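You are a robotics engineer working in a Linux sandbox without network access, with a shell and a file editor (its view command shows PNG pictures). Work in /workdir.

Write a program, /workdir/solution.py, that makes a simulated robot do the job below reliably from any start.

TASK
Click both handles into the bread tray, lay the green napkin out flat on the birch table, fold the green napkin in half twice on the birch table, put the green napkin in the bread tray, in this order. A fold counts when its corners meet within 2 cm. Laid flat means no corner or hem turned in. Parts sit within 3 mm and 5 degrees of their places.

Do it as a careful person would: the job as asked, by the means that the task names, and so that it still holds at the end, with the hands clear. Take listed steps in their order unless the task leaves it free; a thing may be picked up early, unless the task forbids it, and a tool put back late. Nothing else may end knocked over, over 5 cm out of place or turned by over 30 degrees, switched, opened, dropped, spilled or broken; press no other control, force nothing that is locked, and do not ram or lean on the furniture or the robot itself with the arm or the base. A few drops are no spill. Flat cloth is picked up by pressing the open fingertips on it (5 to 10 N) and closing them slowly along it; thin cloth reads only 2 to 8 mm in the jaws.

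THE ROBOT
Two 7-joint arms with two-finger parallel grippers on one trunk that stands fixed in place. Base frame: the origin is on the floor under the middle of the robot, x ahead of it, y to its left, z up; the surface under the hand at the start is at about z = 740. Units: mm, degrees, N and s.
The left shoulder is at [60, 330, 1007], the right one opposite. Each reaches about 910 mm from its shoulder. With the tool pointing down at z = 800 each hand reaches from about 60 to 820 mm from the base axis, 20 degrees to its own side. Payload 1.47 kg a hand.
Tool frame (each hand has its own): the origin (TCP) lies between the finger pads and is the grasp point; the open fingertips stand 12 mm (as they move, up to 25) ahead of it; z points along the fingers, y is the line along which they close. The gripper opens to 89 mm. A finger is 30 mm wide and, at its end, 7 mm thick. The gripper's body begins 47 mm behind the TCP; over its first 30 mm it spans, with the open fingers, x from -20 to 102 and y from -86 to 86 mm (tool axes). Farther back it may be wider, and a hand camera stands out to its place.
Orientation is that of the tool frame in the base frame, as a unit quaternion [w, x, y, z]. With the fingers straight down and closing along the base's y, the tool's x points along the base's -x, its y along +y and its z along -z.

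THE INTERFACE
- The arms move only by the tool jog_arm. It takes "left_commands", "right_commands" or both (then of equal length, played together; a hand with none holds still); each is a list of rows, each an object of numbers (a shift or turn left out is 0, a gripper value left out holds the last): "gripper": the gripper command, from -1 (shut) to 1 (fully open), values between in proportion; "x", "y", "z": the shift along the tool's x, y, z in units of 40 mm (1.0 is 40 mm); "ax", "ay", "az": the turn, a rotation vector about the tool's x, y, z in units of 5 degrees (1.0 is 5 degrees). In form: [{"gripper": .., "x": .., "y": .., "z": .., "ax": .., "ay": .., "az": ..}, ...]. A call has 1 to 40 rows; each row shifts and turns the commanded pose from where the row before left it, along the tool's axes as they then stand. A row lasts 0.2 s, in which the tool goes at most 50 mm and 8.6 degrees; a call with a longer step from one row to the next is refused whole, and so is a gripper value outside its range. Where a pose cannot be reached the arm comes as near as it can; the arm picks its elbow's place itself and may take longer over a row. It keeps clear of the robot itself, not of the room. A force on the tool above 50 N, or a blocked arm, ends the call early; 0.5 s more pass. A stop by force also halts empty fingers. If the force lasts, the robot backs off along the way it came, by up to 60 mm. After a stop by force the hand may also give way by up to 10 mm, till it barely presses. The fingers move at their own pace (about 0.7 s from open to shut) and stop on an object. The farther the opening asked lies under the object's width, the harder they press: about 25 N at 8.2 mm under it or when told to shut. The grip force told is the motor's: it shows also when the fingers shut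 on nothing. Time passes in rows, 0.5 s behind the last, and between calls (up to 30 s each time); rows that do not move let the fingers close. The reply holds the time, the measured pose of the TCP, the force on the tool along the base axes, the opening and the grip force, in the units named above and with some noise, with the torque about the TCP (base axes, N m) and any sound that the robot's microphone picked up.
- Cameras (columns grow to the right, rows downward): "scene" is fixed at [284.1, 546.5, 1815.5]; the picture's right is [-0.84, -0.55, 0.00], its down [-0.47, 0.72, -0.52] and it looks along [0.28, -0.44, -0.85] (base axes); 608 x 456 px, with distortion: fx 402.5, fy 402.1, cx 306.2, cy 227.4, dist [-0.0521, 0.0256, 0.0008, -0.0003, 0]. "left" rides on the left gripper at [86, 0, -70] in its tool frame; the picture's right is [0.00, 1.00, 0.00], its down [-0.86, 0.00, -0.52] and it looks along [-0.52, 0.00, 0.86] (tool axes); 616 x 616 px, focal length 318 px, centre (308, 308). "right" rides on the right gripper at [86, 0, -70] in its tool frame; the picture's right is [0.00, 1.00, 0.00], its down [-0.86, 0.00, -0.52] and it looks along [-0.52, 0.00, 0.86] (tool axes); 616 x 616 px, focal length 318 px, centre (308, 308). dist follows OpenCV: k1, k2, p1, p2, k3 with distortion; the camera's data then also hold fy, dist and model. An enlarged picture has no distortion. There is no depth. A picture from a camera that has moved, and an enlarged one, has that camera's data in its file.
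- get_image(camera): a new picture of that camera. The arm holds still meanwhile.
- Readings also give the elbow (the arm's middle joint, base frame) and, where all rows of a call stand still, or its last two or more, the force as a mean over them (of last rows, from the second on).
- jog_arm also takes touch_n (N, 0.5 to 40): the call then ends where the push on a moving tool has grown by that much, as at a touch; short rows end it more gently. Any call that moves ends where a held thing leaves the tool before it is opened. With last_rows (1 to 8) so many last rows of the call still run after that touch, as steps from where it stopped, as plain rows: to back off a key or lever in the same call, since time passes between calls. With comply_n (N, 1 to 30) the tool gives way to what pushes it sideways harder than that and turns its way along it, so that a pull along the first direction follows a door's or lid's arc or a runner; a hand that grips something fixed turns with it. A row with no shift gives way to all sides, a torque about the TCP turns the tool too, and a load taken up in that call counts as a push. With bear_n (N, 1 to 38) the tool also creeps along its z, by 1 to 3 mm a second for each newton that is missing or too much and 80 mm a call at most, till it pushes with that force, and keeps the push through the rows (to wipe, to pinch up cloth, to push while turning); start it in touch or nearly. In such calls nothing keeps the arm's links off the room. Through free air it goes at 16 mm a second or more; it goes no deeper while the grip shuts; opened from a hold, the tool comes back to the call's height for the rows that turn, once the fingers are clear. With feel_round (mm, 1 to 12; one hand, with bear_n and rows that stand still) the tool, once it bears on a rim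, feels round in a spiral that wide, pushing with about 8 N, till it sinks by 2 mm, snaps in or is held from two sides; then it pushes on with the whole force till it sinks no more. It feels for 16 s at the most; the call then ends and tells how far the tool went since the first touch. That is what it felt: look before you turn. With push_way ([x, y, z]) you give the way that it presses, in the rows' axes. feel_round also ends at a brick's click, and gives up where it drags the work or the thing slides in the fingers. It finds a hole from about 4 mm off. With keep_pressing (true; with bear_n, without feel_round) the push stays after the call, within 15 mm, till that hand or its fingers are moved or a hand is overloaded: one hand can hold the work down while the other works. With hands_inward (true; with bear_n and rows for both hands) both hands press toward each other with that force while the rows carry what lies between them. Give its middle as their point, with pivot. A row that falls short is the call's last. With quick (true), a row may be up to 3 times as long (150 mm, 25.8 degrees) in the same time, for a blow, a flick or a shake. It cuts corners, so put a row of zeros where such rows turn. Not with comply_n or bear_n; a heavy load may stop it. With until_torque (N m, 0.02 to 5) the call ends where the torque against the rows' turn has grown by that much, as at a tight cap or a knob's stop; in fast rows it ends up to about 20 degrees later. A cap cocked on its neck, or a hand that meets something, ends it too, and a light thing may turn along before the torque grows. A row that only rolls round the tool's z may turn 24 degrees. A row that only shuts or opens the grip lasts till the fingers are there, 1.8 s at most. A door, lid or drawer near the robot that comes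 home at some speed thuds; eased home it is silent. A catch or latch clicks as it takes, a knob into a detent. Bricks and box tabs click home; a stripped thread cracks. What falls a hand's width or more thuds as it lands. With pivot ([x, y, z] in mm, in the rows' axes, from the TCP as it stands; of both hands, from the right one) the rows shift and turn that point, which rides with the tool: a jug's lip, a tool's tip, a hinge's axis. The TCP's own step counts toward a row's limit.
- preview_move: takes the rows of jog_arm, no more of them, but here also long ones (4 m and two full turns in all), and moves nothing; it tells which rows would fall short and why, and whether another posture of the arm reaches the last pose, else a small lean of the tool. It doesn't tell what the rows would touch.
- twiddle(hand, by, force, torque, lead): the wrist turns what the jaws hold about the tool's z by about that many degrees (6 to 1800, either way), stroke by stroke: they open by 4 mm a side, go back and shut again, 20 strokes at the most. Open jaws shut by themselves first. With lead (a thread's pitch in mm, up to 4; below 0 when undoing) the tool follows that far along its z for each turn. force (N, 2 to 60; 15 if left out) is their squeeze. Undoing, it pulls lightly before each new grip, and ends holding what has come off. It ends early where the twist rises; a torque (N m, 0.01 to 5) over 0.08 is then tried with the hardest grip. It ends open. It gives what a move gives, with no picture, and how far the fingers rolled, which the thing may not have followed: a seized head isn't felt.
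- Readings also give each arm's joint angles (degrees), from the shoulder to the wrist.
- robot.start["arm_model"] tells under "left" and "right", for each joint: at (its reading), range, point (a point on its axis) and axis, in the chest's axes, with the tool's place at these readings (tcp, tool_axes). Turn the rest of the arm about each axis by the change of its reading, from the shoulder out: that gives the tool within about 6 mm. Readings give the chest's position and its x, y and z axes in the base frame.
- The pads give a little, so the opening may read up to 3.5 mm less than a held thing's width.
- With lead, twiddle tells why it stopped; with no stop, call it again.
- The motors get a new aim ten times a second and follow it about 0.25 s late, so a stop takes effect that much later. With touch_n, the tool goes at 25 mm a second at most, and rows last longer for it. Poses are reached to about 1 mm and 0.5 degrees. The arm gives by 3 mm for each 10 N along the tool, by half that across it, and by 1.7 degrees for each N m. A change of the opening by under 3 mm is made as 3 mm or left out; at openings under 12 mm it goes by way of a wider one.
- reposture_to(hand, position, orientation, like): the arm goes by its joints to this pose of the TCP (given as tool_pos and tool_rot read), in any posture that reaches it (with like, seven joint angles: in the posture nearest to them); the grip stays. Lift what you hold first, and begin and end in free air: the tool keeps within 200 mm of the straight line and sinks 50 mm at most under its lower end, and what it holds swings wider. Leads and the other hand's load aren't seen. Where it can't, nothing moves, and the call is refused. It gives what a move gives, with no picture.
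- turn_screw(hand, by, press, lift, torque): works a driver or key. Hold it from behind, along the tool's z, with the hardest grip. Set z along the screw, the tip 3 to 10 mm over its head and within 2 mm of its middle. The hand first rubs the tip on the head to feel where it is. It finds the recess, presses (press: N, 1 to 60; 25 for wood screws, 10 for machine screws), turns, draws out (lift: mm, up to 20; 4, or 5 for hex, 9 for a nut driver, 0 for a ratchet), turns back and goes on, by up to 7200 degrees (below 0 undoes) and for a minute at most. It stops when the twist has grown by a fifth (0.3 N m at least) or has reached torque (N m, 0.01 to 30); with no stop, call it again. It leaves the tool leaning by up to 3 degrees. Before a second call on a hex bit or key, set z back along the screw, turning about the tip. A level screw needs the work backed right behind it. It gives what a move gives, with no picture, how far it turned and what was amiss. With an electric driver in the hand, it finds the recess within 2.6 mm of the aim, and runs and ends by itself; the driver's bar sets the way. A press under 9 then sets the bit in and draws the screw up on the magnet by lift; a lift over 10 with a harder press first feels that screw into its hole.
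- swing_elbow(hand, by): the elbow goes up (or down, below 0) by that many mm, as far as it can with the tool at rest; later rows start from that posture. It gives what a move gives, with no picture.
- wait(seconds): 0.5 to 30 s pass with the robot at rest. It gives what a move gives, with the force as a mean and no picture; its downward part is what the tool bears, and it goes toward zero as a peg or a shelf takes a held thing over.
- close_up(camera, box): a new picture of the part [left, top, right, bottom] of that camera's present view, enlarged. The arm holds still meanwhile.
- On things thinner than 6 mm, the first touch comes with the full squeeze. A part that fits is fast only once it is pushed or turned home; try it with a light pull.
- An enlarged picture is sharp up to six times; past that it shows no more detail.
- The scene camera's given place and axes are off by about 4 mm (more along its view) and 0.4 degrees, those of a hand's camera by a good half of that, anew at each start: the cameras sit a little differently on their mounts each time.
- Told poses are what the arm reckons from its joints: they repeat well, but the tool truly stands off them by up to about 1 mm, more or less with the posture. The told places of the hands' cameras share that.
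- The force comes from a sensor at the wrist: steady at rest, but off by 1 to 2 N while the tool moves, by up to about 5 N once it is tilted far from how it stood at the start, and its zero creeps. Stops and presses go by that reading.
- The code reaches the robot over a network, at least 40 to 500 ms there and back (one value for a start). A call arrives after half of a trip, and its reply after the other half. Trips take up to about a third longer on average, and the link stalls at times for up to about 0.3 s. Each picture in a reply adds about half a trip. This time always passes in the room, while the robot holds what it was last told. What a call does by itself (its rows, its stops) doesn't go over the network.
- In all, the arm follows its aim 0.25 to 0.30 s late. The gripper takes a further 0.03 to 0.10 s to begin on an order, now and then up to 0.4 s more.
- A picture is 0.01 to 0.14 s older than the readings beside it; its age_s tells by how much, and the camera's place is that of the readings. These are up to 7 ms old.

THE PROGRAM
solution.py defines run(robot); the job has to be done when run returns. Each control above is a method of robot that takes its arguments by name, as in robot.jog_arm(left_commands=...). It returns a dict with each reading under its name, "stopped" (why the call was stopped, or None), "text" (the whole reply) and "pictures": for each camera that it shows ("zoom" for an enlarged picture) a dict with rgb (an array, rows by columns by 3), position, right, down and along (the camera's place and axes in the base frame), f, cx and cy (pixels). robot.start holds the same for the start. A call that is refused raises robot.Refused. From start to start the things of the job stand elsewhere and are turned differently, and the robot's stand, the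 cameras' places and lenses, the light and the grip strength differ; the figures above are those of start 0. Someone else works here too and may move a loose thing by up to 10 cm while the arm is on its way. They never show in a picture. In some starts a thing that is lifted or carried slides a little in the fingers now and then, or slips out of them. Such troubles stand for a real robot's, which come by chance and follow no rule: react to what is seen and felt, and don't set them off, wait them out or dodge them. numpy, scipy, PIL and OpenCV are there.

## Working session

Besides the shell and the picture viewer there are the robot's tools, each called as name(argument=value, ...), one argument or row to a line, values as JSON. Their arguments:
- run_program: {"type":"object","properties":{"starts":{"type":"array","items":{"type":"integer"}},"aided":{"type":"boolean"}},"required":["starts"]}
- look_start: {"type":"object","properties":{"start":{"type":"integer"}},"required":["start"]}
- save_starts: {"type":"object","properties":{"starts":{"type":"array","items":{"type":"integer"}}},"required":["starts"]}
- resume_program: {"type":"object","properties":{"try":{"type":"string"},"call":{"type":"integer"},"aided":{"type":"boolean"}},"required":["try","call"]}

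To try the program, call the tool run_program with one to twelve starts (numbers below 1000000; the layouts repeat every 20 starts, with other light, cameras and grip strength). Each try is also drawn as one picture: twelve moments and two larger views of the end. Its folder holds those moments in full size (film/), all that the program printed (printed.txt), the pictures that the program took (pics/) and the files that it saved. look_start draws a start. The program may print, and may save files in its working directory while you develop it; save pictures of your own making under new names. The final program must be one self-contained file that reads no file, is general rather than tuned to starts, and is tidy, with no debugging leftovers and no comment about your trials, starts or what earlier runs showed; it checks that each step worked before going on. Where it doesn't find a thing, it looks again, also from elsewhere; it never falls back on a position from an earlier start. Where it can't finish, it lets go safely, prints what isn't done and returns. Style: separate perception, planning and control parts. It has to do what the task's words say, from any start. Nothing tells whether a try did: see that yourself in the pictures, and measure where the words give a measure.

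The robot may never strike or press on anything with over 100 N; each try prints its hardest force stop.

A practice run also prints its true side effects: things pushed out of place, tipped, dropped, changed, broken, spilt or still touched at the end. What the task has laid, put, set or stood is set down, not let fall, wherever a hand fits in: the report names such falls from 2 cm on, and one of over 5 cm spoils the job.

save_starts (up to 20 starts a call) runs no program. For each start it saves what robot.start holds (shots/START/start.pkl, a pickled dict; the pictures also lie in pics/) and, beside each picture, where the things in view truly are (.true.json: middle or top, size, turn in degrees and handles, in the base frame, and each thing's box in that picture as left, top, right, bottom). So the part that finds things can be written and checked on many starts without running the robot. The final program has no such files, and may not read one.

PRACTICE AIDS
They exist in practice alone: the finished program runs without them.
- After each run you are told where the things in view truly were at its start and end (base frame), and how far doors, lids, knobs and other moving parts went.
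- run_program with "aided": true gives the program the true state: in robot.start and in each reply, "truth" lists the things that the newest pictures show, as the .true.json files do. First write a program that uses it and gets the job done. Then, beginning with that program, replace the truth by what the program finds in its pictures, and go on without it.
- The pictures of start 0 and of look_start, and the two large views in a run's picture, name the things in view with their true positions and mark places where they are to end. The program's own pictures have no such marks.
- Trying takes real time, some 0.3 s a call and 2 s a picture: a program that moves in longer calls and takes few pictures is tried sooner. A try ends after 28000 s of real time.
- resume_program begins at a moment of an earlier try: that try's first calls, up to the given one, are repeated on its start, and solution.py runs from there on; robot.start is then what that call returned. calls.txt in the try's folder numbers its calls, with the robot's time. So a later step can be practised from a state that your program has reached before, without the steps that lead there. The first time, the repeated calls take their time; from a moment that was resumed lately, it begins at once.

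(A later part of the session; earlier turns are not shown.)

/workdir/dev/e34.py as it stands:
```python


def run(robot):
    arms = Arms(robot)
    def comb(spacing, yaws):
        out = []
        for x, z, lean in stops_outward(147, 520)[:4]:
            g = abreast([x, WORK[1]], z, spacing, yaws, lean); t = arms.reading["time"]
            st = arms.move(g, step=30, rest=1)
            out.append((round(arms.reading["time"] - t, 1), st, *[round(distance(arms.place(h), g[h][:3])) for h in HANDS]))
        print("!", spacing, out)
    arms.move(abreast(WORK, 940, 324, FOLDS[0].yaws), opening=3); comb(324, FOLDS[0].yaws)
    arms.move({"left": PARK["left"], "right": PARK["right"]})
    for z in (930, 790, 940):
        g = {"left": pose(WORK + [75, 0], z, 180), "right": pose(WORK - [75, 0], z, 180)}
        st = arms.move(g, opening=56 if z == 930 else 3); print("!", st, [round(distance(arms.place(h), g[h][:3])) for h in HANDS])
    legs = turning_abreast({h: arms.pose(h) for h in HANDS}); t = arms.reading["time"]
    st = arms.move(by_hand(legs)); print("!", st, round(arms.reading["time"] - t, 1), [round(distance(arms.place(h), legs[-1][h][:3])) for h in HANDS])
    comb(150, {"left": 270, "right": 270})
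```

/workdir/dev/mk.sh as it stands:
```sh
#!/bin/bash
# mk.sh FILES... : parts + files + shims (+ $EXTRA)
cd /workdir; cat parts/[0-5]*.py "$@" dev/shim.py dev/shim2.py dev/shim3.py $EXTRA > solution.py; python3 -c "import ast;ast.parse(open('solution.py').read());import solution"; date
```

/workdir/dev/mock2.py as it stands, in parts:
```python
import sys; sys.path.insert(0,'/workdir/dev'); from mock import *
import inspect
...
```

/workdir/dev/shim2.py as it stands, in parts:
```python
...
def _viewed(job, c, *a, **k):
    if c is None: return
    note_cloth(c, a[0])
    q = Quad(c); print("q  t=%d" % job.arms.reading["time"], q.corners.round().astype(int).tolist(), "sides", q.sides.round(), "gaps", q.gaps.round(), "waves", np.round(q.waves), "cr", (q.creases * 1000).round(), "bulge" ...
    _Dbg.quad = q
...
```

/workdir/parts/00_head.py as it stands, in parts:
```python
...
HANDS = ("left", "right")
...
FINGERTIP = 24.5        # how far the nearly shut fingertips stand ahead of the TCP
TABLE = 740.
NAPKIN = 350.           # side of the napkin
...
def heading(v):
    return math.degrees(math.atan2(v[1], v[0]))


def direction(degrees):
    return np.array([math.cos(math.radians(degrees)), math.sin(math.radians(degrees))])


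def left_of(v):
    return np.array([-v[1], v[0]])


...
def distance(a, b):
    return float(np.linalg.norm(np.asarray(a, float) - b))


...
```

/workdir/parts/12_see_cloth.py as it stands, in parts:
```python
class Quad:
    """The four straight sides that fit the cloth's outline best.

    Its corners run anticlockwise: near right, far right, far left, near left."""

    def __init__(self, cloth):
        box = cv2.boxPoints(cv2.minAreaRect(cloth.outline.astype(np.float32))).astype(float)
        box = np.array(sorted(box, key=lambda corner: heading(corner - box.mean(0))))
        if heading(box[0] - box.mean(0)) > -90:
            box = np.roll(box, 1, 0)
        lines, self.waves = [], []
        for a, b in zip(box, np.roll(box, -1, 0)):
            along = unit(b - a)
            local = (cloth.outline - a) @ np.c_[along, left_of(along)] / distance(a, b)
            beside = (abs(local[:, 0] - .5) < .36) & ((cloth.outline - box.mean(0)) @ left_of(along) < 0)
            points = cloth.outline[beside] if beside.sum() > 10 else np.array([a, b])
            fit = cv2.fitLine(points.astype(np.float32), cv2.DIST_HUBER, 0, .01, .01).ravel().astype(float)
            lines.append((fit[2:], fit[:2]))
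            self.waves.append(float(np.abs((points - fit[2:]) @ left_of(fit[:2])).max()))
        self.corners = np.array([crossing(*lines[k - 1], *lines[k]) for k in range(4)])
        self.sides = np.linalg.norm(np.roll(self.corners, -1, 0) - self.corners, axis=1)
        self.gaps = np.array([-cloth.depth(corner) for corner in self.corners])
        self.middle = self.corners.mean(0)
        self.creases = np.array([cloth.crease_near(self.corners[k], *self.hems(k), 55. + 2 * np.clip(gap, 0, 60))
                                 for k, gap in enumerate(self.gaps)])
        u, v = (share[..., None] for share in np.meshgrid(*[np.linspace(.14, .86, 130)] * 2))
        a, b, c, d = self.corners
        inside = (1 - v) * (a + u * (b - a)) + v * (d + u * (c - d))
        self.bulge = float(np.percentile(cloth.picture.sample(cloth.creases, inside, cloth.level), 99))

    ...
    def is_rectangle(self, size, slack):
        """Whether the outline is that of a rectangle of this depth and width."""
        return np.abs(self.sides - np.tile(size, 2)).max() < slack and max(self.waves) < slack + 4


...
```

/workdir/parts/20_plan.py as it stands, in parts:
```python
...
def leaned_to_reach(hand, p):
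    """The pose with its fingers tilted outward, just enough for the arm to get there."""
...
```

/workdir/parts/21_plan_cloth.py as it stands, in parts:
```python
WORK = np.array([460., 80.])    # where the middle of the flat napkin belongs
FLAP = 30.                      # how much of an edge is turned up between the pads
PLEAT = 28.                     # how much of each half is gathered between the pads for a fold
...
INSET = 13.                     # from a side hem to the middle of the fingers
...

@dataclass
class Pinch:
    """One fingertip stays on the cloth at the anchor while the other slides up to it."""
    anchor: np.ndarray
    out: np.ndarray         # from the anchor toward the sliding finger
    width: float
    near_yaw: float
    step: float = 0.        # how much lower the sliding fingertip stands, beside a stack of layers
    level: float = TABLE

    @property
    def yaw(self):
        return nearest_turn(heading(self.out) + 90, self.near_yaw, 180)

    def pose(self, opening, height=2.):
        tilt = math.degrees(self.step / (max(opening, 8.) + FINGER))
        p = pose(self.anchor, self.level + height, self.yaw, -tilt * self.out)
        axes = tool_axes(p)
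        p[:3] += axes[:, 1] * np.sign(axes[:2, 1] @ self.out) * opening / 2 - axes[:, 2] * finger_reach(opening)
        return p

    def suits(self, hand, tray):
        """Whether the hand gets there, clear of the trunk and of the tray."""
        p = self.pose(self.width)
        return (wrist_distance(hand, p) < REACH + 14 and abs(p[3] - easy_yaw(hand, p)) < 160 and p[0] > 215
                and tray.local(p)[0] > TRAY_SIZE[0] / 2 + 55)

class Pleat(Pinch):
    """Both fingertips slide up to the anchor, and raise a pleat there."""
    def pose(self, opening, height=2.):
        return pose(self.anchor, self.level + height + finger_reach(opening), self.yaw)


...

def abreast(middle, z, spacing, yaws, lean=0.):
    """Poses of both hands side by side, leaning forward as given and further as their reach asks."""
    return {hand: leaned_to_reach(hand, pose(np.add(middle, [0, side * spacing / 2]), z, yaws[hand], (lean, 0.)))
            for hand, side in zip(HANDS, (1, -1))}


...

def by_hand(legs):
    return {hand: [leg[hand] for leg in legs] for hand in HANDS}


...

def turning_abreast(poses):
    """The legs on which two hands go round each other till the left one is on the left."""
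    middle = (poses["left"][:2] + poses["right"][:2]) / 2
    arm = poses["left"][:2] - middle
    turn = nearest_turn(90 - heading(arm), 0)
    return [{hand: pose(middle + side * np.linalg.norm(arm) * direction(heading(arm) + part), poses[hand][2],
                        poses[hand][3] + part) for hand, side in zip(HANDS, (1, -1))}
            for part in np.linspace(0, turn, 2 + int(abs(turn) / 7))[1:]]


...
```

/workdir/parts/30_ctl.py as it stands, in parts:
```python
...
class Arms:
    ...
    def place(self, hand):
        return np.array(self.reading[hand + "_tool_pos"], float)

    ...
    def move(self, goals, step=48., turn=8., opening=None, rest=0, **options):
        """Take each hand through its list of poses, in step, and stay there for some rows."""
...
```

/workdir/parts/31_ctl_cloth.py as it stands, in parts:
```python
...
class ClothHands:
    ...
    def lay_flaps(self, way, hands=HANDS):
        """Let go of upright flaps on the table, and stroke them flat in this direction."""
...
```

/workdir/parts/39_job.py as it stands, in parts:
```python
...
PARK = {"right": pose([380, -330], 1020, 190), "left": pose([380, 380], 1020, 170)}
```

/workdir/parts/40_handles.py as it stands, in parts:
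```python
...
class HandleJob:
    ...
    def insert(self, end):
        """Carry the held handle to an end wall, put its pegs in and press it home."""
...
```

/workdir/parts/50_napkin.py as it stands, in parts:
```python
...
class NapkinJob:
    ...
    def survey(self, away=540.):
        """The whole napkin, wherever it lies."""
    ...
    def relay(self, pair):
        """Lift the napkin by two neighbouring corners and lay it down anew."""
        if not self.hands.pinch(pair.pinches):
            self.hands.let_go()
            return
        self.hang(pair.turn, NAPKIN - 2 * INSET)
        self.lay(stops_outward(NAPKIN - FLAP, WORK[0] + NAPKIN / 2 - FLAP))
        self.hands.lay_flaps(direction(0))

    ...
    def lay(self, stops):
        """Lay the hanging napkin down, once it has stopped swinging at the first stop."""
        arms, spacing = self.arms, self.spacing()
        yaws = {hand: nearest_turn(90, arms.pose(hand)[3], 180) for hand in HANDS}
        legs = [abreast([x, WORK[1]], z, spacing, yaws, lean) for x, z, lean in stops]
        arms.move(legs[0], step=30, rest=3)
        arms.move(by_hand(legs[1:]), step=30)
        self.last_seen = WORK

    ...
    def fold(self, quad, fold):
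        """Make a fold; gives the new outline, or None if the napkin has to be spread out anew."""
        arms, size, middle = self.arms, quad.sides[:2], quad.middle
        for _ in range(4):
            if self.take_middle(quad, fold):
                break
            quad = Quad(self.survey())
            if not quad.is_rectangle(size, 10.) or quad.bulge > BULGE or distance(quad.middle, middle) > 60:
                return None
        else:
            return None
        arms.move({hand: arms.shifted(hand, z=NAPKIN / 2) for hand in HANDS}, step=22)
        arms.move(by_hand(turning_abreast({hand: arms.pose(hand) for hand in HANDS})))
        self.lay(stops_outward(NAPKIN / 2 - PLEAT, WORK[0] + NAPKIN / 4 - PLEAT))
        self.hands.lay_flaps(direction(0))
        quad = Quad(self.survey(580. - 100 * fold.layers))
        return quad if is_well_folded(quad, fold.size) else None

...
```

```bash
cd /workdir && python3 - <<'EOF'
import sys; sys.path.insert(0,'/workdir/dev'); from ed import F
with F('parts/21_plan_cloth.py') as f:
    f.cut("def abreast(","def by_hand(",'''def abreast(middle, z, spacing, yaws, lean=0., turn=0.):
    """Poses of both hands side by side, turned together, leaning forward as given and as their reach asks."""
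    return {hand: leaned_to_reach(hand, pose(middle + side * spacing / 2 * direction(90 + turn), z, yaws[hand] + turn,
                                             (lean, 0.))) for hand, side in zip(HANDS, (1, -1))}


def hanging_level(drop):
    return TABLE + FINGERTIP + drop


def stops_inward(drop):
    """The hands' stops (x, y, z, lean, turn) that lay a cloth of this length down beyond them."""
    x, y, top = *WORK, hanging_level(drop) + 24
    return [(x + 230, y, top, 0, 0), (x + 195, y, top - 45, 0, 0), (x - 75, y, 800, 0, 0), (x - 145, y, 771, 0, 0)]


def stops_outward(drop, y, end, turn=0.):
    """The stops that lay it down before the hands, once the table's near edge has combed out its lower hem."""
    level, way = hanging_level(drop) - 55, direction(turn)
    return [(178, y, level + 80, -20, 0), (178, y, level, -20, 0), (300, y, level, -7, turn / 2),
            (370 + 2 * abs(turn), y, level, 0, turn), (*(end - 50 * way), 800, 0, turn), (*end, 771, 0, turn)]


SPREADING = stops_outward(NAPKIN - FLAP, WORK[1], WORK + [NAPKIN / 2 - FLAP, 0])


''')
    f.cut("@dataclass\nclass Fold:","def turning_abreast(",'''@dataclass
class Fold:
    """The napkin is lifted by the middles of two opposite sides, and laid down with its halves together."""
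    sides: dict             # the side of the outline that each hand takes
    yaws: dict
    layers: int
    comb: float             # the y at which it crosses the table's edge
    end: np.ndarray         # where the hands set it down
    turn: float             # which way its fold then faces
    size: tuple             # depth and width of the result

    def pleat(self, hand, middle, along):
        return Pleat(middle + INSET * left_of(along), along, 2 * PLEAT, self.yaws[hand])

    def stops(self):
        return stops_outward(NAPKIN / 2 - PLEAT, self.comb, self.end, self.turn)


# The first fold is laid down askew, so that both wrists can turn their cameras outward for the second.
FOLDS = [Fold({"left": 2, "right": 0}, {"left": 90., "right": 270.}, 1, 165., np.array([530., 100.]), -48.,
              (NAPKIN / 2 + 2, NAPKIN + 2)),
         Fold({"left": 3, "right": 1}, {"left": 315., "right": 135.}, 2, 60., np.array([520., 60.]), 0.,
              (NAPKIN / 2 + 2, NAPKIN / 2 + 2))]


''')
with F('parts/12_see_cloth.py') as f:
    f.rep('''    Its corners run anticlockwise: near right, far right, far left, near left."""

    def __init__(self, cloth):''','''    Its corners run anticlockwise: near right, far right, far left, near left for one who faces that way."""

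    def __init__(self, cloth, facing=0.):
        self.facing = facing''')
    f.cut("        box = np.array(sorted(","        lines, self.waves",'''        box = np.array(sorted(box, key=lambda corner: (heading(corner - box.mean(0)) - facing + 180) % 360))
''')
with F('parts/50_napkin.py') as f:
    f.s=f.s.replace("stops_outward(NAPKIN - FLAP, WORK[0] + NAPKIN / 2 - FLAP)","SPREADING")
    f.rep("legs = [abreast([x, WORK[1]], z, spacing, yaws, lean) for x, z, lean in stops]","legs = [abreast((x, y), z, spacing, yaws, lean, turn) for x, y, z, lean, turn in stops]")
    f.rep("            quad = Quad(self.survey())\n            if not quad.is_rectangle(size","            quad = Quad(self.survey(), quad.facing)\n            if not quad.is_rectangle(size")
    f.cut("        self.lay(stops_outward(NAPKIN / 2","        return quad if is_well",'''        self.lay(fold.stops())
        self.hands.lay_flaps(direction(fold.turn))
        self.last_seen = fold.end - (NAPKIN / 4 - PLEAT) * direction(fold.turn)
        quad = Quad(self.survey(580. - 100 * fold.layers), fold.turn)
''')
with F('dev/shim2.py') as f:
    f.rep("q = Quad(c); print","q = Quad(c, -48 if 1.6 < np.divide(*sorted(cv2.minAreaRect(c.outline.astype(np.float32))[1])[::-1]) else 0); print")
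with F('dev/e34.py') as f:
    f.cut("    def comb(",None,'''    def go(legs, **k):
        out = []
        for g in legs:
            t = arms.reading["time"]; st = arms.move(g, step=30, rest=1, **k)
            out.append((round(arms.reading["time"] - t, 1), *([st] if st else []), *[round(distance(arms.place(h), g[h][:3])) for h in HANDS], *[round(arms.reading[h + "_joint angles"][6]) for h in HANDS]))
        print("!", out)
    def comb(stops, spacing, yaws): go([abreast((x, y), z, spacing, yaws, lean, turn) for x, y, z, lean, turn in stops[:-1]])
    print("!", [j["range"] for j in robot.start["arm_model"]["left"]["joints"]][6] if "joints" in robot.start["arm_model"]["left"] else "")
    arms.move(abreast(WORK, 940, 324, FOLDS[0].yaws), opening=3); comb(FOLDS[0].stops(), 324, FOLDS[0].yaws)
    arms.move({"left": PARK["left"], "right": PARK["right"]})
    m = FOLDS[0].end - 60 * direction(-48)
    go([abreast(m, z, 149, {"left": 270, "right": 90}, 0, 42) for z in (930, 830, 940)], opening=56)
    legs = turning_abreast({h: arms.pose(h) for h in HANDS}); go(legs[-1:], opening=3)
    comb(FOLDS[1].stops(), 149, {"left": 270, "right": 90})
''')
EOF
bash dev/mk.sh dev/e34.py
```

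```text
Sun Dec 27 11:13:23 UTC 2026
```

run_program(
  starts=[0],
  aided=true,
)

```text
start 0: the program ran to its end; ended at 43 s after 16 calls; force stops 0; side effects: none; picture: runs/055_start0/film.png
truly, at the start (base frame, mm): bread tray middle [411.0, -391.0, 756.0], turned -92.0 degrees; brass handle middle [626.0, -457.0, 779.0], turned 175.0 degrees; brass handle middle [636.0, -337.0, 779.0], turned 175.0 degrees; green napkin middle [487.0, 274.0, 763.0], its own corners [[402.0, 223.0, 741.0], [449.0, 339.0, 741.0], [429.0, 309.0, 795.0], [592.0, 179.0, 741.0]], 22% lying open; bread tray top [411.0, -391.0, 748.0], turned -92.0 degrees; handle block middle [631.0, -397.0, 753.0], turned -95.0 degrees
truly, at the end (base frame, mm): bread tray middle [411.0, -391.0, 756.0], turned -92.0 degrees; brass handle middle [626.0, -457.0, 779.0], turned 175.0 degrees; brass handle middle [636.0, -337.0, 779.0], turned 175.0 degrees; green napkin middle [487.0, 274.0, 763.0], its own corners [[402.0, 223.0, 741.0], [449.0, 339.0, 741.0], [429.0, 309.0, 795.0], [592.0, 179.0, 741.0]], 22% lying open; birch table top [646.0, -330.0, 740.0], turned -90.0 degrees; bread tray top [411.0, -391.0, 748.0], turned -92.0 degrees; handle block middle [631.0, -397.0, 753.0], turned -95.0 degrees
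real 57 s; !  ! [(2.9, 1, 1, -76, -43), (1.5, 1, 1, -78, -45), (2.4, 1, 1, -102, -13), (2.5, 1, 1, -140, 16), (1.5, 1, 0, -140, 14)] ! [(4.5, 1, 3, 149, 95), (1.7, 1, 1, 151, 96), (1.8, 1, 1, 149, 95)] ! [(2.1, 1, 1, 104, 136)] ! [(3.2, 1, 2, 122, 136), (1.5, 1, 1, 119, 133), (1.9, 1, 1, 118, 135), (1.5, 1, 1, 119, 137), (1.8, 0, 1, 120, 132)]
```

```bash
cd /workdir; wc -l parts/*; cat dev/mk.sh; cat dev/e33.py; cat dev/x1.py; cat parts/50_napkin.py
```

```text
  105 parts/00_head.py
  146 parts/10_see.py
  231 parts/11_see_parts.py
   97 parts/12_see_cloth.py
   94 parts/20_plan.py
  254 parts/21_plan_cloth.py
  106 parts/30_ctl.py
   80 parts/31_ctl_cloth.py
    4 parts/39_job.py
  261 parts/40_handles.py
  286 parts/50_napkin.py
 1664 total
#!/bin/bash
# mk.sh FILES... : parts + files + shims (+ $EXTRA)
cd /workdir; cat parts/[0-5]*.py "$@" dev/shim.py dev/shim2.py dev/shim3.py $EXTRA > solution.py; python3 -c "import ast;ast.parse(open('solution.py').read());import solution"; date


def rel(tag):
    c = np.array(_true()); print("!", tag, _spread(), c[0].tolist(), str((c[1:] - c[0]).tolist()).replace(" ", ""))
def run(robot):
    arms = Arms(robot); tray = Tray(np.array([409., -388.]), direction(85))
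    job = NapkinJob(arms, tray); H = job.hands
    job.last_seen = WORK
    quad = Quad(job.survey()); rel("flat")
    for fold in FOLDS:
        job.fold(quad, fold); quad = _Dbg.quad; rel("fold")
ATTEMPTS = 1
def _limit(job, *a, **k):
    if job.arms.reading["time"] > 480: raise Trouble("dev time limit")
_wrap(NapkinJob, "relay", before=_limit); _wrap(NapkinJob, "shake_out", before=_limit)
ATTEMPTS = 4
NAPKIN_VIEWS = [(520., 270.), (460., 60.), (650., 380.), (380., 400.), (680., 60.), (480., -150.), (450., -400.)]


class NapkinJob:
    """Spreads the napkin out, folds it and lays it in the tray."""

    def __init__(self, arms, tray):
        self.arms, self.tray = arms, tray
        self.hands = ClothHands(arms)
        self.last_seen = np.array(NAPKIN_VIEWS[0])

    def view(self, hand, xy, away, others=None, level=TABLE):
        """The cloth as one hand's camera sees it from over a place, or None."""
        self.arms.move({hand: viewing_pose(hand, xy, away), **(others or {})}, opening={hand: FULL_OPENING})
        mask = cloth_mask(self.arms.picture(hand))
        if mask is None:
            return None
        picture = self.arms.close_up(hand, np.argwhere(mask)[:, ::-1])
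        mask = cloth_mask(picture)
        return None if mask is None else Cloth(picture, mask, level + 1)

    def survey(self, away=540.):
        """The whole napkin, wherever it lies."""
        for xy in [self.last_seen, *NAPKIN_VIEWS]:
            for _ in range(3):
                hand, other = HANDS if xy[1] > -170 else HANDS[::-1]
                cloth = self.view(hand, xy, away, {other: PARK[other]})
                if cloth is None or cloth.area < 4000:
                    break
                if distance(cloth.middle, xy) < 60:
                    self.last_seen = cloth.middle
                    return cloth
                xy = cloth.middle
        raise Trouble("the napkin is nowhere to be seen")

    def flatten(self):
        """Work the napkin till it lies flat and square in its place; gives its outline."""
        ironed, area, idle = False, 0., 0
        for count in range(24):
            cloth = self.survey()
            quad = Quad(cloth)
            if is_in_place(quad, 8. if count < 8 else 11.):
                if not quad.flawed_corners():
                    return quad
                if quad.creased_corners() and not ironed:
                    self.iron_corners(quad, quad.creased_corners())
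                    ironed = True
                    continue
            idle = 0 if cloth.area > area + .01 * NAPKIN ** 2 else idle + 1
            pair = best_pair(cloth, self.tray, idle) if cloth.area > .55 * NAPKIN ** 2 else None
            if pair:
                self.relay(pair)
            else:
                self.shake_out(cloth)
            ironed, area = False, cloth.area if pair else 0.
        raise Trouble("the napkin does not come to lie flat")

    def iron_corners(self, quad, corners):
        for row in ({"right": 0, "left": 3}, {"right": 1, "left": 2}):
            strokes = {hand: corner_stroke(hand, quad, k) for hand, k in row.items() if k in corners}
            if strokes:
                self.hands.iron(strokes)

    def relay(self, pair):
        """Lift the napkin by two neighbouring corners and lay it down anew."""
        if not self.hands.pinch(pair.pinches):
            self.hands.let_go()
            return
        self.hang(pair.turn, NAPKIN - 2 * INSET)
        self.lay(SPREADING)
        self.hands.lay_flaps(direction(0))

    def spacing(self):
        return distance(self.arms.place("left")[:2], self.arms.place("right")[:2])

    def hang(self, turn, widest):
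        """Hold the napkin up between the hands, and pull it taut."""
        arms = self.arms
        yaws = {hand: nearest_turn(90, np.clip(arms.pose(hand)[3] + turn, 1, 359), 180) for hand in HANDS}
        clear = {hand: leaned_to_reach(hand, arms.shifted(hand, z=70)) for hand in HANDS}
        spacing = np.clip(self.spacing(), 180, widest) - 6
        arms.move(by_hand([clear, abreast(WORK, 1145, spacing, yaws)]), step=40, rest=1)
        if arms.move(abreast(WORK, 1145, widest, yaws), step=5, touch_n=2.):
            arms.move(abreast(WORK, 1145, self.spacing() - 6, yaws))

    def lay(self, stops):
        """Lay the hanging napkin down, once it has stopped swinging at the first stop."""
        arms, spacing = self.arms, self.spacing()
        yaws = {hand: nearest_turn(90, arms.pose(hand)[3], 180) for hand in HANDS}
        legs = [abreast((x, y), z, spacing, yaws, lean, turn) for x, y, z, lean, turn in stops]
        arms.move(legs[0], step=30, rest=3)
        arms.move(by_hand(legs[1:]), step=30)
        self.last_seen = WORK

    def shake_out(self, cloth):
        """Get two neighbouring corners of the crumpled napkin into the hands, and spread it by them."""
        hands = self.hands
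        pinch = reachable_pinch("left", outer_corners(cloth), self.tray)
        if pinch is None or self.tray.depth(cloth.middle) > -40:
            self.fetch_back(cloth)
        elif not hands.pinch({"left": pinch}):
            hands.let_go(["left"])
        elif not self.trail() or not self.take_corner("right", trailing_corners, [430, 110], 480):
            self.set_down("left", np.array([430., 330.]))
        else:
            self.hang(0., 480.)
            self.lay(stops_inward(min(NAPKIN, NAPKIN ** 2 / (self.spacing() + 40)) - 10))
            hands.let_go(["left"])
            if self.take_corner("left", neighbouring_corners, WORK + [20, 40], 520):
                self.hang(0., NAPKIN)
                self.lay(SPREADING)
            hands.let_go()

    def fetch_back(self, cloth):
        """Bring the napkin to the middle of the work place, from the tray or from afar."""
        hand, pinch = middle_pinch(cloth, self.tray)
        if not self.hands.pinch({hand: pinch}):
            self.hands.let_go([hand])
            return
        self.hands.rise([hand], 350)
        self.arms.move({hand: leaned_to_reach(hand, pose(WORK, 1110, pinch.yaw))}, step=36)
        self.set_down(hand, WORK + [0, 80])

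    def set_down(self, hand, xy):
        yaw = self.arms.pose(hand)[3]
        self.arms.move({hand: [leaned_to_reach(hand, pose(xy, z, yaw)) for z in (920, 780)]})
        self.hands.let_go([hand])
        self.last_seen = xy

    def trail(self):
        """Let the napkin hang from the left hand, and draw its lowest corner out along the table."""
        arms = self.arms
        yaw = np.clip(arms.pose("left")[3], 90, 270)
        stops = ((60, 1250), (-125, 1250), (270, 1020), (370, 900), (400, 880))
        legs = [arms.shifted("left", z=80), *(pose([430, y], z, yaw) for y, z in stops)]
        legs = [leaned_to_reach("left", p) for p in legs]
        arms.move({"left": legs[:3]}, rest=3)
        arms.move({"left": legs[3:]}, step=30)
        return self.hands.holds(["left"])

    def take_corner(self, hand, choose, xy, away):
        """Look at the napkin that the other hand holds, and pinch a chosen corner; tells whether it got one."""
        other = HANDS[hand == "left"]
        held = self.arms.place(other)[:2]
        for _ in range(3):
            cloth = self.hands.holds([other]) and self.view(hand, xy, away)
            pinch = cloth and reachable_pinch(hand, choose(cloth, held), self.tray, held)
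            if not pinch:
                break
            if self.hands.pinch({hand: pinch}):
                return True
            self.hands.let_go([hand])
        self.arms.move({hand: PARK[hand]})
        return False

    def fold(self, quad, fold):
        """Make a fold; gives the new outline, or None if the napkin has to be spread out anew."""
        arms, size, middle = self.arms, quad.sides[:2], quad.middle
        for _ in range(4):
            if self.take_middle(quad, fold):
                break
            quad = Quad(self.survey(), quad.facing)
            if not quad.is_rectangle(size, 10.) or quad.bulge > BULGE or distance(quad.middle, middle) > 60:
                return None
        else:
            return None
        arms.move({hand: arms.shifted(hand, z=NAPKIN / 2) for hand in HANDS}, step=22)
        arms.move(by_hand(turning_abreast({hand: arms.pose(hand) for hand in HANDS})))
        self.lay(fold.stops())
        self.hands.lay_flaps(direction(fold.turn))
        self.last_seen = fold.end - (NAPKIN / 4 - PLEAT) * direction(fold.turn)
        quad = Quad(self.survey(580. - 100 * fold.layers), fold.turn)
        return quad if is_well_folded(quad, fold.size) else None

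    def take_middle(self, quad, fold):
        """Pinch up a pleat at both ends of the line of a fold; tells whether the hands have it."""
        hands, sides = self.hands, {hand: quad.side(k) for hand, k in fold.sides.items()}
        hands.hover({hand: fold.pleat(hand, *sides[hand]) for hand in HANDS}, 165)
        middles = {hand: hem_middle(self.arms.picture(hand), *sides[hand]) for hand in HANDS}
        if any(middle is None for middle in middles.values()):
            return False
        pleats = {hand: fold.pleat(hand, middles[hand], sides[hand][1]) for hand in HANDS}
        if hands.pinch(pleats):
            return True
        hands.let_go()
        return False

    def take_end(self, hand, quad, k, yaw):
        """Pinch up all four layers at one end of the last fold; gives the place, or None."""
        inward = unit(sum(quad.hems(k)))
        for tries_left in (2, 1, 0):
            self.hands.hover({hand: tip_pinch(quad.corners[k], inward, yaw)}, 50)
            tip = corner_near(self.arms.picture(hand), quad.corners[k], *quad.hems(k))
            if tip is None:
                break
            pinch = tip_pinch(tip, inward, yaw, 4)
            if self.hands.pinch({hand: pinch}) and (self.arms.gap(hand) > 3 * LAYER or not tries_left):
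                return pinch.anchor
            self.hands.let_go([hand])
        return None

    def lift(self, quad):
        """Hang the folded napkin up by both ends of its last fold; gives the hands' spacing, or None."""
        arms, along = self.arms, quad.side(1)[1]
        left = self.take_end("left", quad, 2, 135.)
        if left is None:
            return None
        arms.move({"left": leaning_apart("left", left, TABLE + 16, arms.pose("left")[3], along, 34)}, step=15, turn=6)
        right = self.take_end("right", quad, 1, 225.)
        if right is None:
            self.release(["left"])
            return None
        spacing = distance(left, right) - 4
        arms.move(curtain((left + right) / 2, along, spacing, LIFTING), step=20, turn=6, rest=2)
        if self.hands.holds():
            return spacing
        arms.move(curtain((left + right) / 2, along, spacing, [*LIFTING[1::-1], (0, 766, 34)]), step=20)
        self.release(HANDS)
        return None

    def release(self, hands):
        """Open the leaning hands and draw them back along their fingers."""
        self.arms.grip(hands, [10, 26])
        self.arms.move({hand: [backed_off(self.arms.pose(hand), 40),
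                               backed_off(self.arms.pose(hand), 60) + [0, 0, 120, 0, 0, 0]] for hand in hands}, step=25)

    def put_away(self, quad):
        """Carry the folded napkin into the tray; tells whether it lies well there."""
        arms, tray = self.arms, self.tray
        for _ in range(3):
            spacing = self.lift(quad)
            if spacing:
                break
            quad = Quad(self.survey(380.))
            if not is_well_folded(quad, FOLDS[1].size):
                return False
        else:
            return False
        arms.move(curtain(tray.middle, tray.along, spacing, OVER_TRAY), step=30, rest=3)
        arms.move(curtain(tray.middle, tray.along, spacing, INTO_TRAY), step=16, rest=1)
        self.release(HANDS)
        self.last_seen = tray.middle
        cloth = self.view("right", tray.middle, 380., {"left": PARK["left"]}, TRAY_FLOOR + 2)
        return cloth is not None and lies_in_tray(Quad(cloth), tray)


def do_job(arms, open_steps):
    """Work through the steps, striking each off the list while it holds."""
    handles = HandleJob(arms)
    handles.run()
    napkin, napkin_steps = NapkinJob(arms, handles.tray), open_steps[1:]
    for _ in range(ATTEMPTS):
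        open_steps[:] = napkin_steps
        quad = napkin.flatten()
        open_steps.pop(0)
        for fold in FOLDS:
            quad = quad and napkin.fold(quad, fold)
        if quad:
            open_steps.pop(0)
            napkin.tray = handles.tray_now()
            if napkin.put_away(quad):
                open_steps.pop(0)
                return
    raise Trouble("the napkin does not stay folded corner on corner")


def stand_clear(arms):
    """Set down whatever is still held, and take the hands away."""
    holding = [hand for hand in HANDS if .8 < arms.gap(hand) < 14]
    if holding:
        arms.move({hand: pose(arms.pose(hand), TABLE + 32, arms.pose(hand)[3]) for hand in holding}, step=5, touch_n=3)
        arms.grip(holding, [30])
    arms.move({hand: [pose(arms.pose(hand), max(arms.pose(hand)[2], 900), arms.pose(hand)[3], arms.pose(hand)[4:]),
                      PARK[hand]] for hand in HANDS})


def run(robot):
    arms = Arms(robot)
    open_steps = ["click both handles into the tray", "lay the napkin out flat", "fold the napkin in half twice",
                  "put the napkin in the tray"]
    try:
        do_job(arms, open_steps)
    except (Trouble, robot.Refused) as trouble:
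        print(f"Not done: {', '.join(open_steps)} ({trouble}).")
    stand_clear(arms)
```

```bash
cd /workdir; cat parts/31_ctl_cloth.py; cat parts/21_plan_cloth.py
```

```text
PRESS = 11.             # N on the fingertips in a pinch
JAMMED = 4.8            # a wider gap than this means that a bit of cloth stands crosswise


class ClothHands:
    """Pinches cloth up from a surface and lets it go again."""

    def __init__(self, arms):
        self.arms = arms
        self.jammed = []        # the hands whose last pinch did not shut at once

    def holds(self, hands=HANDS):
        return all(.8 < self.arms.gap(hand) < 14 for hand in hands)

    def hover(self, pinches, height):
        routes = {}
        for hand, pinch in pinches.items():
            goal = pinch.pose(pinch.width, height)
            over = pose(goal, max(goal[2], min(self.arms.pose(hand)[2], 900)), goal[3], goal[4:])
            routes[hand] = [leaned_to_reach(hand, over), leaned_to_reach(hand, goal)]
        self.arms.move(routes, opening={hand: pinch.width for hand, pinch in pinches.items()}, rest=1)

    def _slide(self, pinches, openings, **options):
        """Work the jaws through these openings while the anchored fingertips stay in place."""
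        rows = {hand: rows_along([pinch.pose(opening) for opening in openings[hand]], openings[hand][1:])
                for hand, pinch in pinches.items()}
        self.arms.jog({hand: [{}] * (6 if options else 0) + r + [{}] for hand, r in rows.items()}, **options)

    def pinch(self, pinches):
        """Press the open fingertips down and close them; tells whether each hand has cloth."""
        arms = self.arms
        goals = {hand: pinch.pose(pinch.width, 5) for hand, pinch in pinches.items()}
        if any(distance(arms.place(hand), p[:3]) > 90 for hand, p in goals.items()):
            self.hover(pinches, 50)
        arms.move({hand: [p + [0, 0, 20, 0, 0, 0], p] for hand, p in goals.items()}, step=16, rest=1)
        if any(distance(arms.place(hand)[:2], p[:2]) > 6 for hand, p in goals.items()):
            return False
        self._slide(pinches, {hand: np.linspace(pinch.width, 9, 7) for hand, pinch in pinches.items()}, bear_n=PRESS)
        arms.move({hand: arms.shifted(hand, z=.27 * arms.force(hand)[2]) for hand in pinches}, rest=2)
        arms.grip(pinches, [0])
        self.jammed = [hand for hand in pinches if arms.gap(hand) > JAMMED]
        self.tighten(pinches)
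        return self.holds(pinches)

    def tighten(self, hands):
        """Shut anew the jaws that have stuck on a crosswise bit of cloth, or have gone slack."""
        arms = self.arms
        for _ in range(2):
            slack = [hand for hand in hands if arms.gap(hand) > JAMMED or arms.squeeze(hand) < 15]
            if slack:
                arms.jog({hand: [{"gripper": grip_value(arms.gap(hand) + 5)}, {"gripper": -1.}] for hand in slack})

    def let_go(self, hands=HANDS, opening=36):
        self.arms.grip(hands, [opening / 3, opening])
        self.rise(hands)

    def rise(self, hands=HANDS, by=90):
        self.arms.move({hand: leaned_to_reach(hand, self.arms.shifted(hand, z=by)) for hand in hands})

    def iron(self, strokes):
        """Press the shut fingertips down, and slide one of them outward."""
        arms = self.arms
        if any(distance(arms.place(hand), stroke.pose(3)[:3]) > 130 for hand, stroke in strokes.items()):
            self.hover(strokes, 60)
        arms.move({hand: [stroke.pose(3, height) for height in (40, 24, 7)] for hand, stroke in strokes.items()},
                  step=14, opening=3)
        arms.jog({hand: [{}] * 7 for hand in strokes}, bear_n=5)
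        self._slide(strokes, dict.fromkeys(strokes, [3., 9.]))
        self._slide(strokes, {hand: np.linspace(9, stroke.width, 10) for hand, stroke in strokes.items()}, bear_n=6)
        self.rise(strokes)

    def lay_flaps(self, way, hands=HANDS):
        """Let go of upright flaps on the table, and stroke them flat in this direction."""
        arms = self.arms
        feet = {hand: Pinch(arms.place(hand)[:2], way, 30., arms.pose(hand)[3]) for hand in hands}
        self._slide(feet, dict.fromkeys(hands, [3., 12., 21., 30.]))
        arms.move({hand: foot.pose(30, 43) for hand, foot in feet.items()}, step=20)
        self.iron({hand: flap_stroke(foot.anchor, way, foot.yaw) for hand, foot in feet.items()})


WORK = np.array([460., 80.])    # where the middle of the flat napkin belongs
FLAP = 30.                      # how much of an edge is turned up between the pads
PLEAT = 28.                     # how much of each half is gathered between the pads for a fold
LAYER = .78                     # thickness of the cloth under a fingertip
FINGER = 7.                     # thickness of a fingertip
INSET = 13.                     # from a side hem to the middle of the fingers
ROLL = 45.                      # how far the hands lean apart to carry the folded napkin
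BULGE = .045                    # the strongest crease within a napkin that lies flat


def finger_reach(opening):
    """How far the fingertips stand ahead of the TCP."""
    return float(np.interp(opening, [5, 20, 40, 60, 75, 89], [24.1, 24.7, 23.6, 20.6, 16.6, 11.8]))


@dataclass
class Pinch:
    """One fingertip stays on the cloth at the anchor while the other slides up to it."""
    anchor: np.ndarray
    out: np.ndarray         # from the anchor toward the sliding finger
    width: float
    near_yaw: float
    step: float = 0.        # how much lower the sliding fingertip stands, beside a stack of layers
    level: float = TABLE

    @property
    def yaw(self):
        return nearest_turn(heading(self.out) + 90, self.near_yaw, 180)

    def pose(self, opening, height=2.):
        tilt = math.degrees(self.step / (max(opening, 8.) + FINGER))
        p = pose(self.anchor, self.level + height, self.yaw, -tilt * self.out)
        axes = tool_axes(p)
        p[:3] += axes[:, 1] * np.sign(axes[:2, 1] @ self.out) * opening / 2 - axes[:, 2] * finger_reach(opening)
        return p

    def suits(self, hand, tray):
        """Whether the hand gets there, clear of the trunk and of the tray."""
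        p = self.pose(self.width)
        return (wrist_distance(hand, p) < REACH + 14 and abs(p[3] - easy_yaw(hand, p)) < 160 and p[0] > 215
                and tray.local(p)[0] > TRAY_SIZE[0] / 2 + 55)


class Pleat(Pinch):
    """Both fingertips slide up to the anchor, and raise a pleat there."""

    def pose(self, opening, height=2.):
        return pose(self.anchor, self.level + height + finger_reach(opening), self.yaw)


def edge_pinch(tip, hem, side, near_yaw):
    """Turns up the cloth's edge beside a corner, from which a hem and a side lead away."""
    inward = left_of(hem) * np.sign(left_of(hem) @ side)
    return Pinch(tip + INSET * hem + FLAP * inward, -inward, FLAP + 10, near_yaw, LAYER)


def tip_pinch(tip, inward, near_yaw, layers=1):
    """Gathers a corner along its middle line."""
    return Pinch(tip + 36 * inward, -inward, 44., near_yaw, layers * LAYER)


def middle_pinch(cloth, tray):
    """A hand, and its pinch amid the cloth, as far from the tray's walls as can be."""
    places = (cloth.outline[::8, None] + np.linspace(.1, 1, 10)[:, None] * (cloth.middle - cloth.outline[::8, None]))
    place = max(places.reshape(-1, 2), key=lambda xy: min(abs(tray.depth(xy)), 90) + min(cloth.depth(xy), 30) * 2)
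    hand = "left" if place[1] > 0 else "right"
    level = TRAY_FLOOR if tray.depth(place) > 0 else TABLE
    return hand, Pleat(place, direction(0), 2 * PLEAT, 180., 0., level)


def flap_stroke(foot, way, yaw):
    """Irons an upright flap flat, from behind the place where it stands."""
    return Pinch(foot - 38 * way, way, 70., yaw, -1.)


def corner_stroke(hand, quad, k):
    """Irons a corner outward, from behind whatever lies turned over on it."""
    inward = unit(sum(quad.hems(k)))
    depth = max(55., 2 * quad.gaps[k] + 30)
    return Pinch(quad.corners[k] + depth * inward, -inward, min(85., depth + 3), easy_yaw(hand, quad.corners[k]))


def abreast(middle, z, spacing, yaws, lean=0., turn=0.):
    """Poses of both hands side by side, turned together, leaning forward as given and as their reach asks."""
    return {hand: leaned_to_reach(hand, pose(middle + side * spacing / 2 * direction(90 + turn), z, yaws[hand] + turn,
                                             (lean, 0.))) for hand, side in zip(HANDS, (1, -1))}


def hanging_level(drop):
    return TABLE + FINGERTIP + drop


def stops_inward(drop):
    """The hands' stops (x, y, z, lean, turn) that lay a cloth of this length down beyond them."""
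    x, y, top = *WORK, hanging_level(drop) + 24
    return [(x + 230, y, top, 0, 0), (x + 195, y, top - 45, 0, 0), (x - 75, y, 800, 0, 0), (x - 145, y, 771, 0, 0)]


def stops_outward(drop, y, end, turn=0.):
    """The stops that lay it down before the hands, once the table's near edge has combed out its lower hem."""
    level, way = hanging_level(drop) - 55, direction(turn)
    return [(178, y, level + 80, -20, 0), (178, y, level, -20, 0), (300, y, level, -7, turn / 2),
            (370 + 2 * abs(turn), y, level, 0, turn), (*(end - 50 * way), 800, 0, turn), (*end, 771, 0, turn)]


SPREADING = stops_outward(NAPKIN - FLAP, WORK[1], WORK + [NAPKIN / 2 - FLAP, 0])


def by_hand(legs):
    return {hand: [leg[hand] for leg in legs] for hand in HANDS}


@dataclass
class Pair:
    """Two corners at the ends of one hem, one for each hand."""
    pinches: dict
    turn: float             # brings the hem abreast of the robot
    hem: str                # "near", "far" or "side"
    score: float


def pair_on(first, second):
    """The pair on the hem that runs anticlockwise between two corners."""
    along = second.tip - first.tip
    beyond = 1. if along @ direction(65) < 0 else -1.
    ends = [(first.tip, first.ahead, first.back), (second.tip, second.back, second.ahead)]
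    ends = dict(zip(HANDS, ends if beyond > 0 else ends[::-1]))
    turn = nearest_turn(90 - heading(-beyond * along), 0)
    pinches = {hand: edge_pinch(*ends[hand], yaw - turn) for hand, yaw in zip(HANDS, (90, 270))}
    hem = "side" if abs(turn) > 45 else "near" if beyond > 0 else "far"
    bare = min(first.clean, second.clean) + .3 * max(first.clean, second.clean)
    short = np.clip(NAPKIN - 4 - np.linalg.norm(along), 0, 30)
    return Pair(pinches, turn, hem, bare - short / 45 - abs(turn) / 900 + .25 * (hem == "near"))


def best_pair(cloth, tray, idle):
    """The neighbouring corners that look most like bare ones, or None.

    The more layings in a row have been of no help (idle), the fewer hems come into question."""
    pairs = []
    for first in cloth.corners:
        for second in cloth.corners:
            along, run = second.tip - first.tip, (second.index - first.index) % len(cloth.outline)
            if (250 < np.linalg.norm(along) < NAPKIN + 15 and run < NAPKIN + 35
                    and max(angle_between(first.ahead, along), angle_between(second.back, -along)) < 35):
                pairs.append(pair_on(first, second))
    pairs = [pair for pair in pairs if pair.hem in ("far", "near", "side")[idle % 3:]
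             and all(pinch.suits(hand, tray) for hand, pinch in pair.pinches.items())]
    return max(pairs, key=lambda pair: pair.score, default=None)


def outer_corners(cloth):
    """The corners of a heap, the barest and farthest out first."""
    return sorted(cloth.corners, key=lambda corner: -corner.clean - distance(corner.tip, cloth.middle) / 500)


def trailing_corners(cloth, held):
    """The corners that trail to the right of the place where the cloth is held, the farthest first."""
    corners = [corner for corner in cloth.corners if corner.tip[1] < held[1] - 160]
    return sorted(corners, key=lambda corner: -corner.clean - distance(corner.tip, held) / 60)


def neighbouring_corners(cloth, held):
    """The corners that may be one hem away from the place where the cloth is held."""
    corners = [corner for corner in cloth.corners if 240 < distance(corner.tip, held) < NAPKIN + 10]
    return sorted(corners, key=lambda corner: -corner.clean - corner.tip[0] / 150)


def corner_pinch(hand, corner, toward=None):
    """A pinch along the hem that leads toward a place, else along the straighter one."""
    hems = [(corner.ahead, corner.back), (corner.back, corner.ahead)]
    if toward is None and corner.run_back > corner.run_ahead:
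        hems.reverse()
    if toward is not None and (corner.back - corner.ahead) @ (toward - corner.tip) > 0:
        hems.reverse()
    if corner.clean < .2:
        return tip_pinch(corner.tip, corner.inward, easy_yaw(hand, corner.tip))
    return edge_pinch(corner.tip, *hems[0], easy_yaw(hand, corner.tip))


def reachable_pinch(hand, corners, tray, toward=None):
    """A pinch at the first of these corners that the hand gets to, or None."""
    pinches = (corner_pinch(hand, corner, toward) for corner in corners)
    return next((pinch for pinch in pinches if pinch.suits(hand, tray)), None)


@dataclass
class Fold:
    """The napkin is lifted by the middles of two opposite sides, and laid down with its halves together."""
    sides: dict             # the side of the outline that each hand takes
    yaws: dict
    layers: int
    comb: float             # the y at which it crosses the table's edge
    end: np.ndarray         # where the hands set it down
    turn: float             # which way its fold then faces
    size: tuple             # depth and width of the result

    def pleat(self, hand, middle, along):
        return Pleat(middle + INSET * left_of(along), along, 2 * PLEAT, self.yaws[hand])

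    def stops(self):
        return stops_outward(NAPKIN / 2 - PLEAT, self.comb, self.end, self.turn)


# The first fold is laid down askew, so that both wrists can turn their cameras outward for the second.
FOLDS = [Fold({"left": 2, "right": 0}, {"left": 90., "right": 270.}, 1, 165., np.array([530., 100.]), -48.,
              (NAPKIN / 2 + 2, NAPKIN + 2)),
         Fold({"left": 3, "right": 1}, {"left": 315., "right": 135.}, 2, 60., np.array([520., 60.]), 0.,
              (NAPKIN / 2 + 2, NAPKIN / 2 + 2))]


def turning_abreast(poses):
    """The legs on which two hands go round each other till the left one is on the left."""
    middle = (poses["left"][:2] + poses["right"][:2]) / 2
    arm = poses["left"][:2] - middle
    turn = nearest_turn(90 - heading(arm), 0)
    return [{hand: pose(middle + side * np.linalg.norm(arm) * direction(heading(arm) + part), poses[hand][2],
                        poses[hand][3] + part) for hand, side in zip(HANDS, (1, -1))}
            for part in np.linspace(0, turn, 2 + int(abs(turn) / 7))[1:]]


def leaning_apart(hand, xy, z, yaw, along, roll):
    """The pose with its fingertips at a place, and its wrist away from the other hand on this line."""
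    lean = -roll * along if hand == "left" else roll * along
    lean = leaned_to_reach(hand, backed_off(pose(xy, z, yaw, lean), FINGERTIP))[4:]
    return backed_off(pose(xy, z, yaw, lean), FINGERTIP)


def curtain(middle, along, spacing, stops):
    """Both hands' poses with the folded napkin hanging between them, at stops (beyond the middle, z, roll)."""
    return {hand: [leaning_apart(hand, middle + side * spacing / 2 * along - beyond * left_of(along), z,
                                 nearest_turn(heading(along), yaw, 180), along, roll) for beyond, z, roll in stops]
            for hand, side, yaw in zip(HANDS, (1, -1), (90, 270))}


LIFTING = [(-5, 790, 34), (-40, 860, ROLL), (-60, 985, ROLL)]
OVER_TRAY = [(140, 985, ROLL)]
INTO_TRAY = [(140, 888, ROLL), (70, 878, ROLL), (0, 842, ROLL), (-45, 802, 40), (-72, 776, 34)]


def is_in_place(quad, slack):
    """Whether the whole napkin lies spread where both hands can fold it."""
    skew = nearest_turn(heading(quad.corners[1] - quad.corners[0]), 0)
    return quad.is_rectangle((NAPKIN + 2, NAPKIN + 2), slack) and abs(skew) < 8 and distance(quad.middle, WORK) < 25


def is_well_folded(quad, size):
    return quad.is_rectangle(size, 12.) and quad.gaps.max() < 16 and quad.bulge < BULGE


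def lies_in_tray(quad, tray):
    return quad.is_rectangle(FOLDS[1].size, 18.) and quad.bulge < 1.5 * BULGE and tray.depth(quad.corners).min() > -5
```

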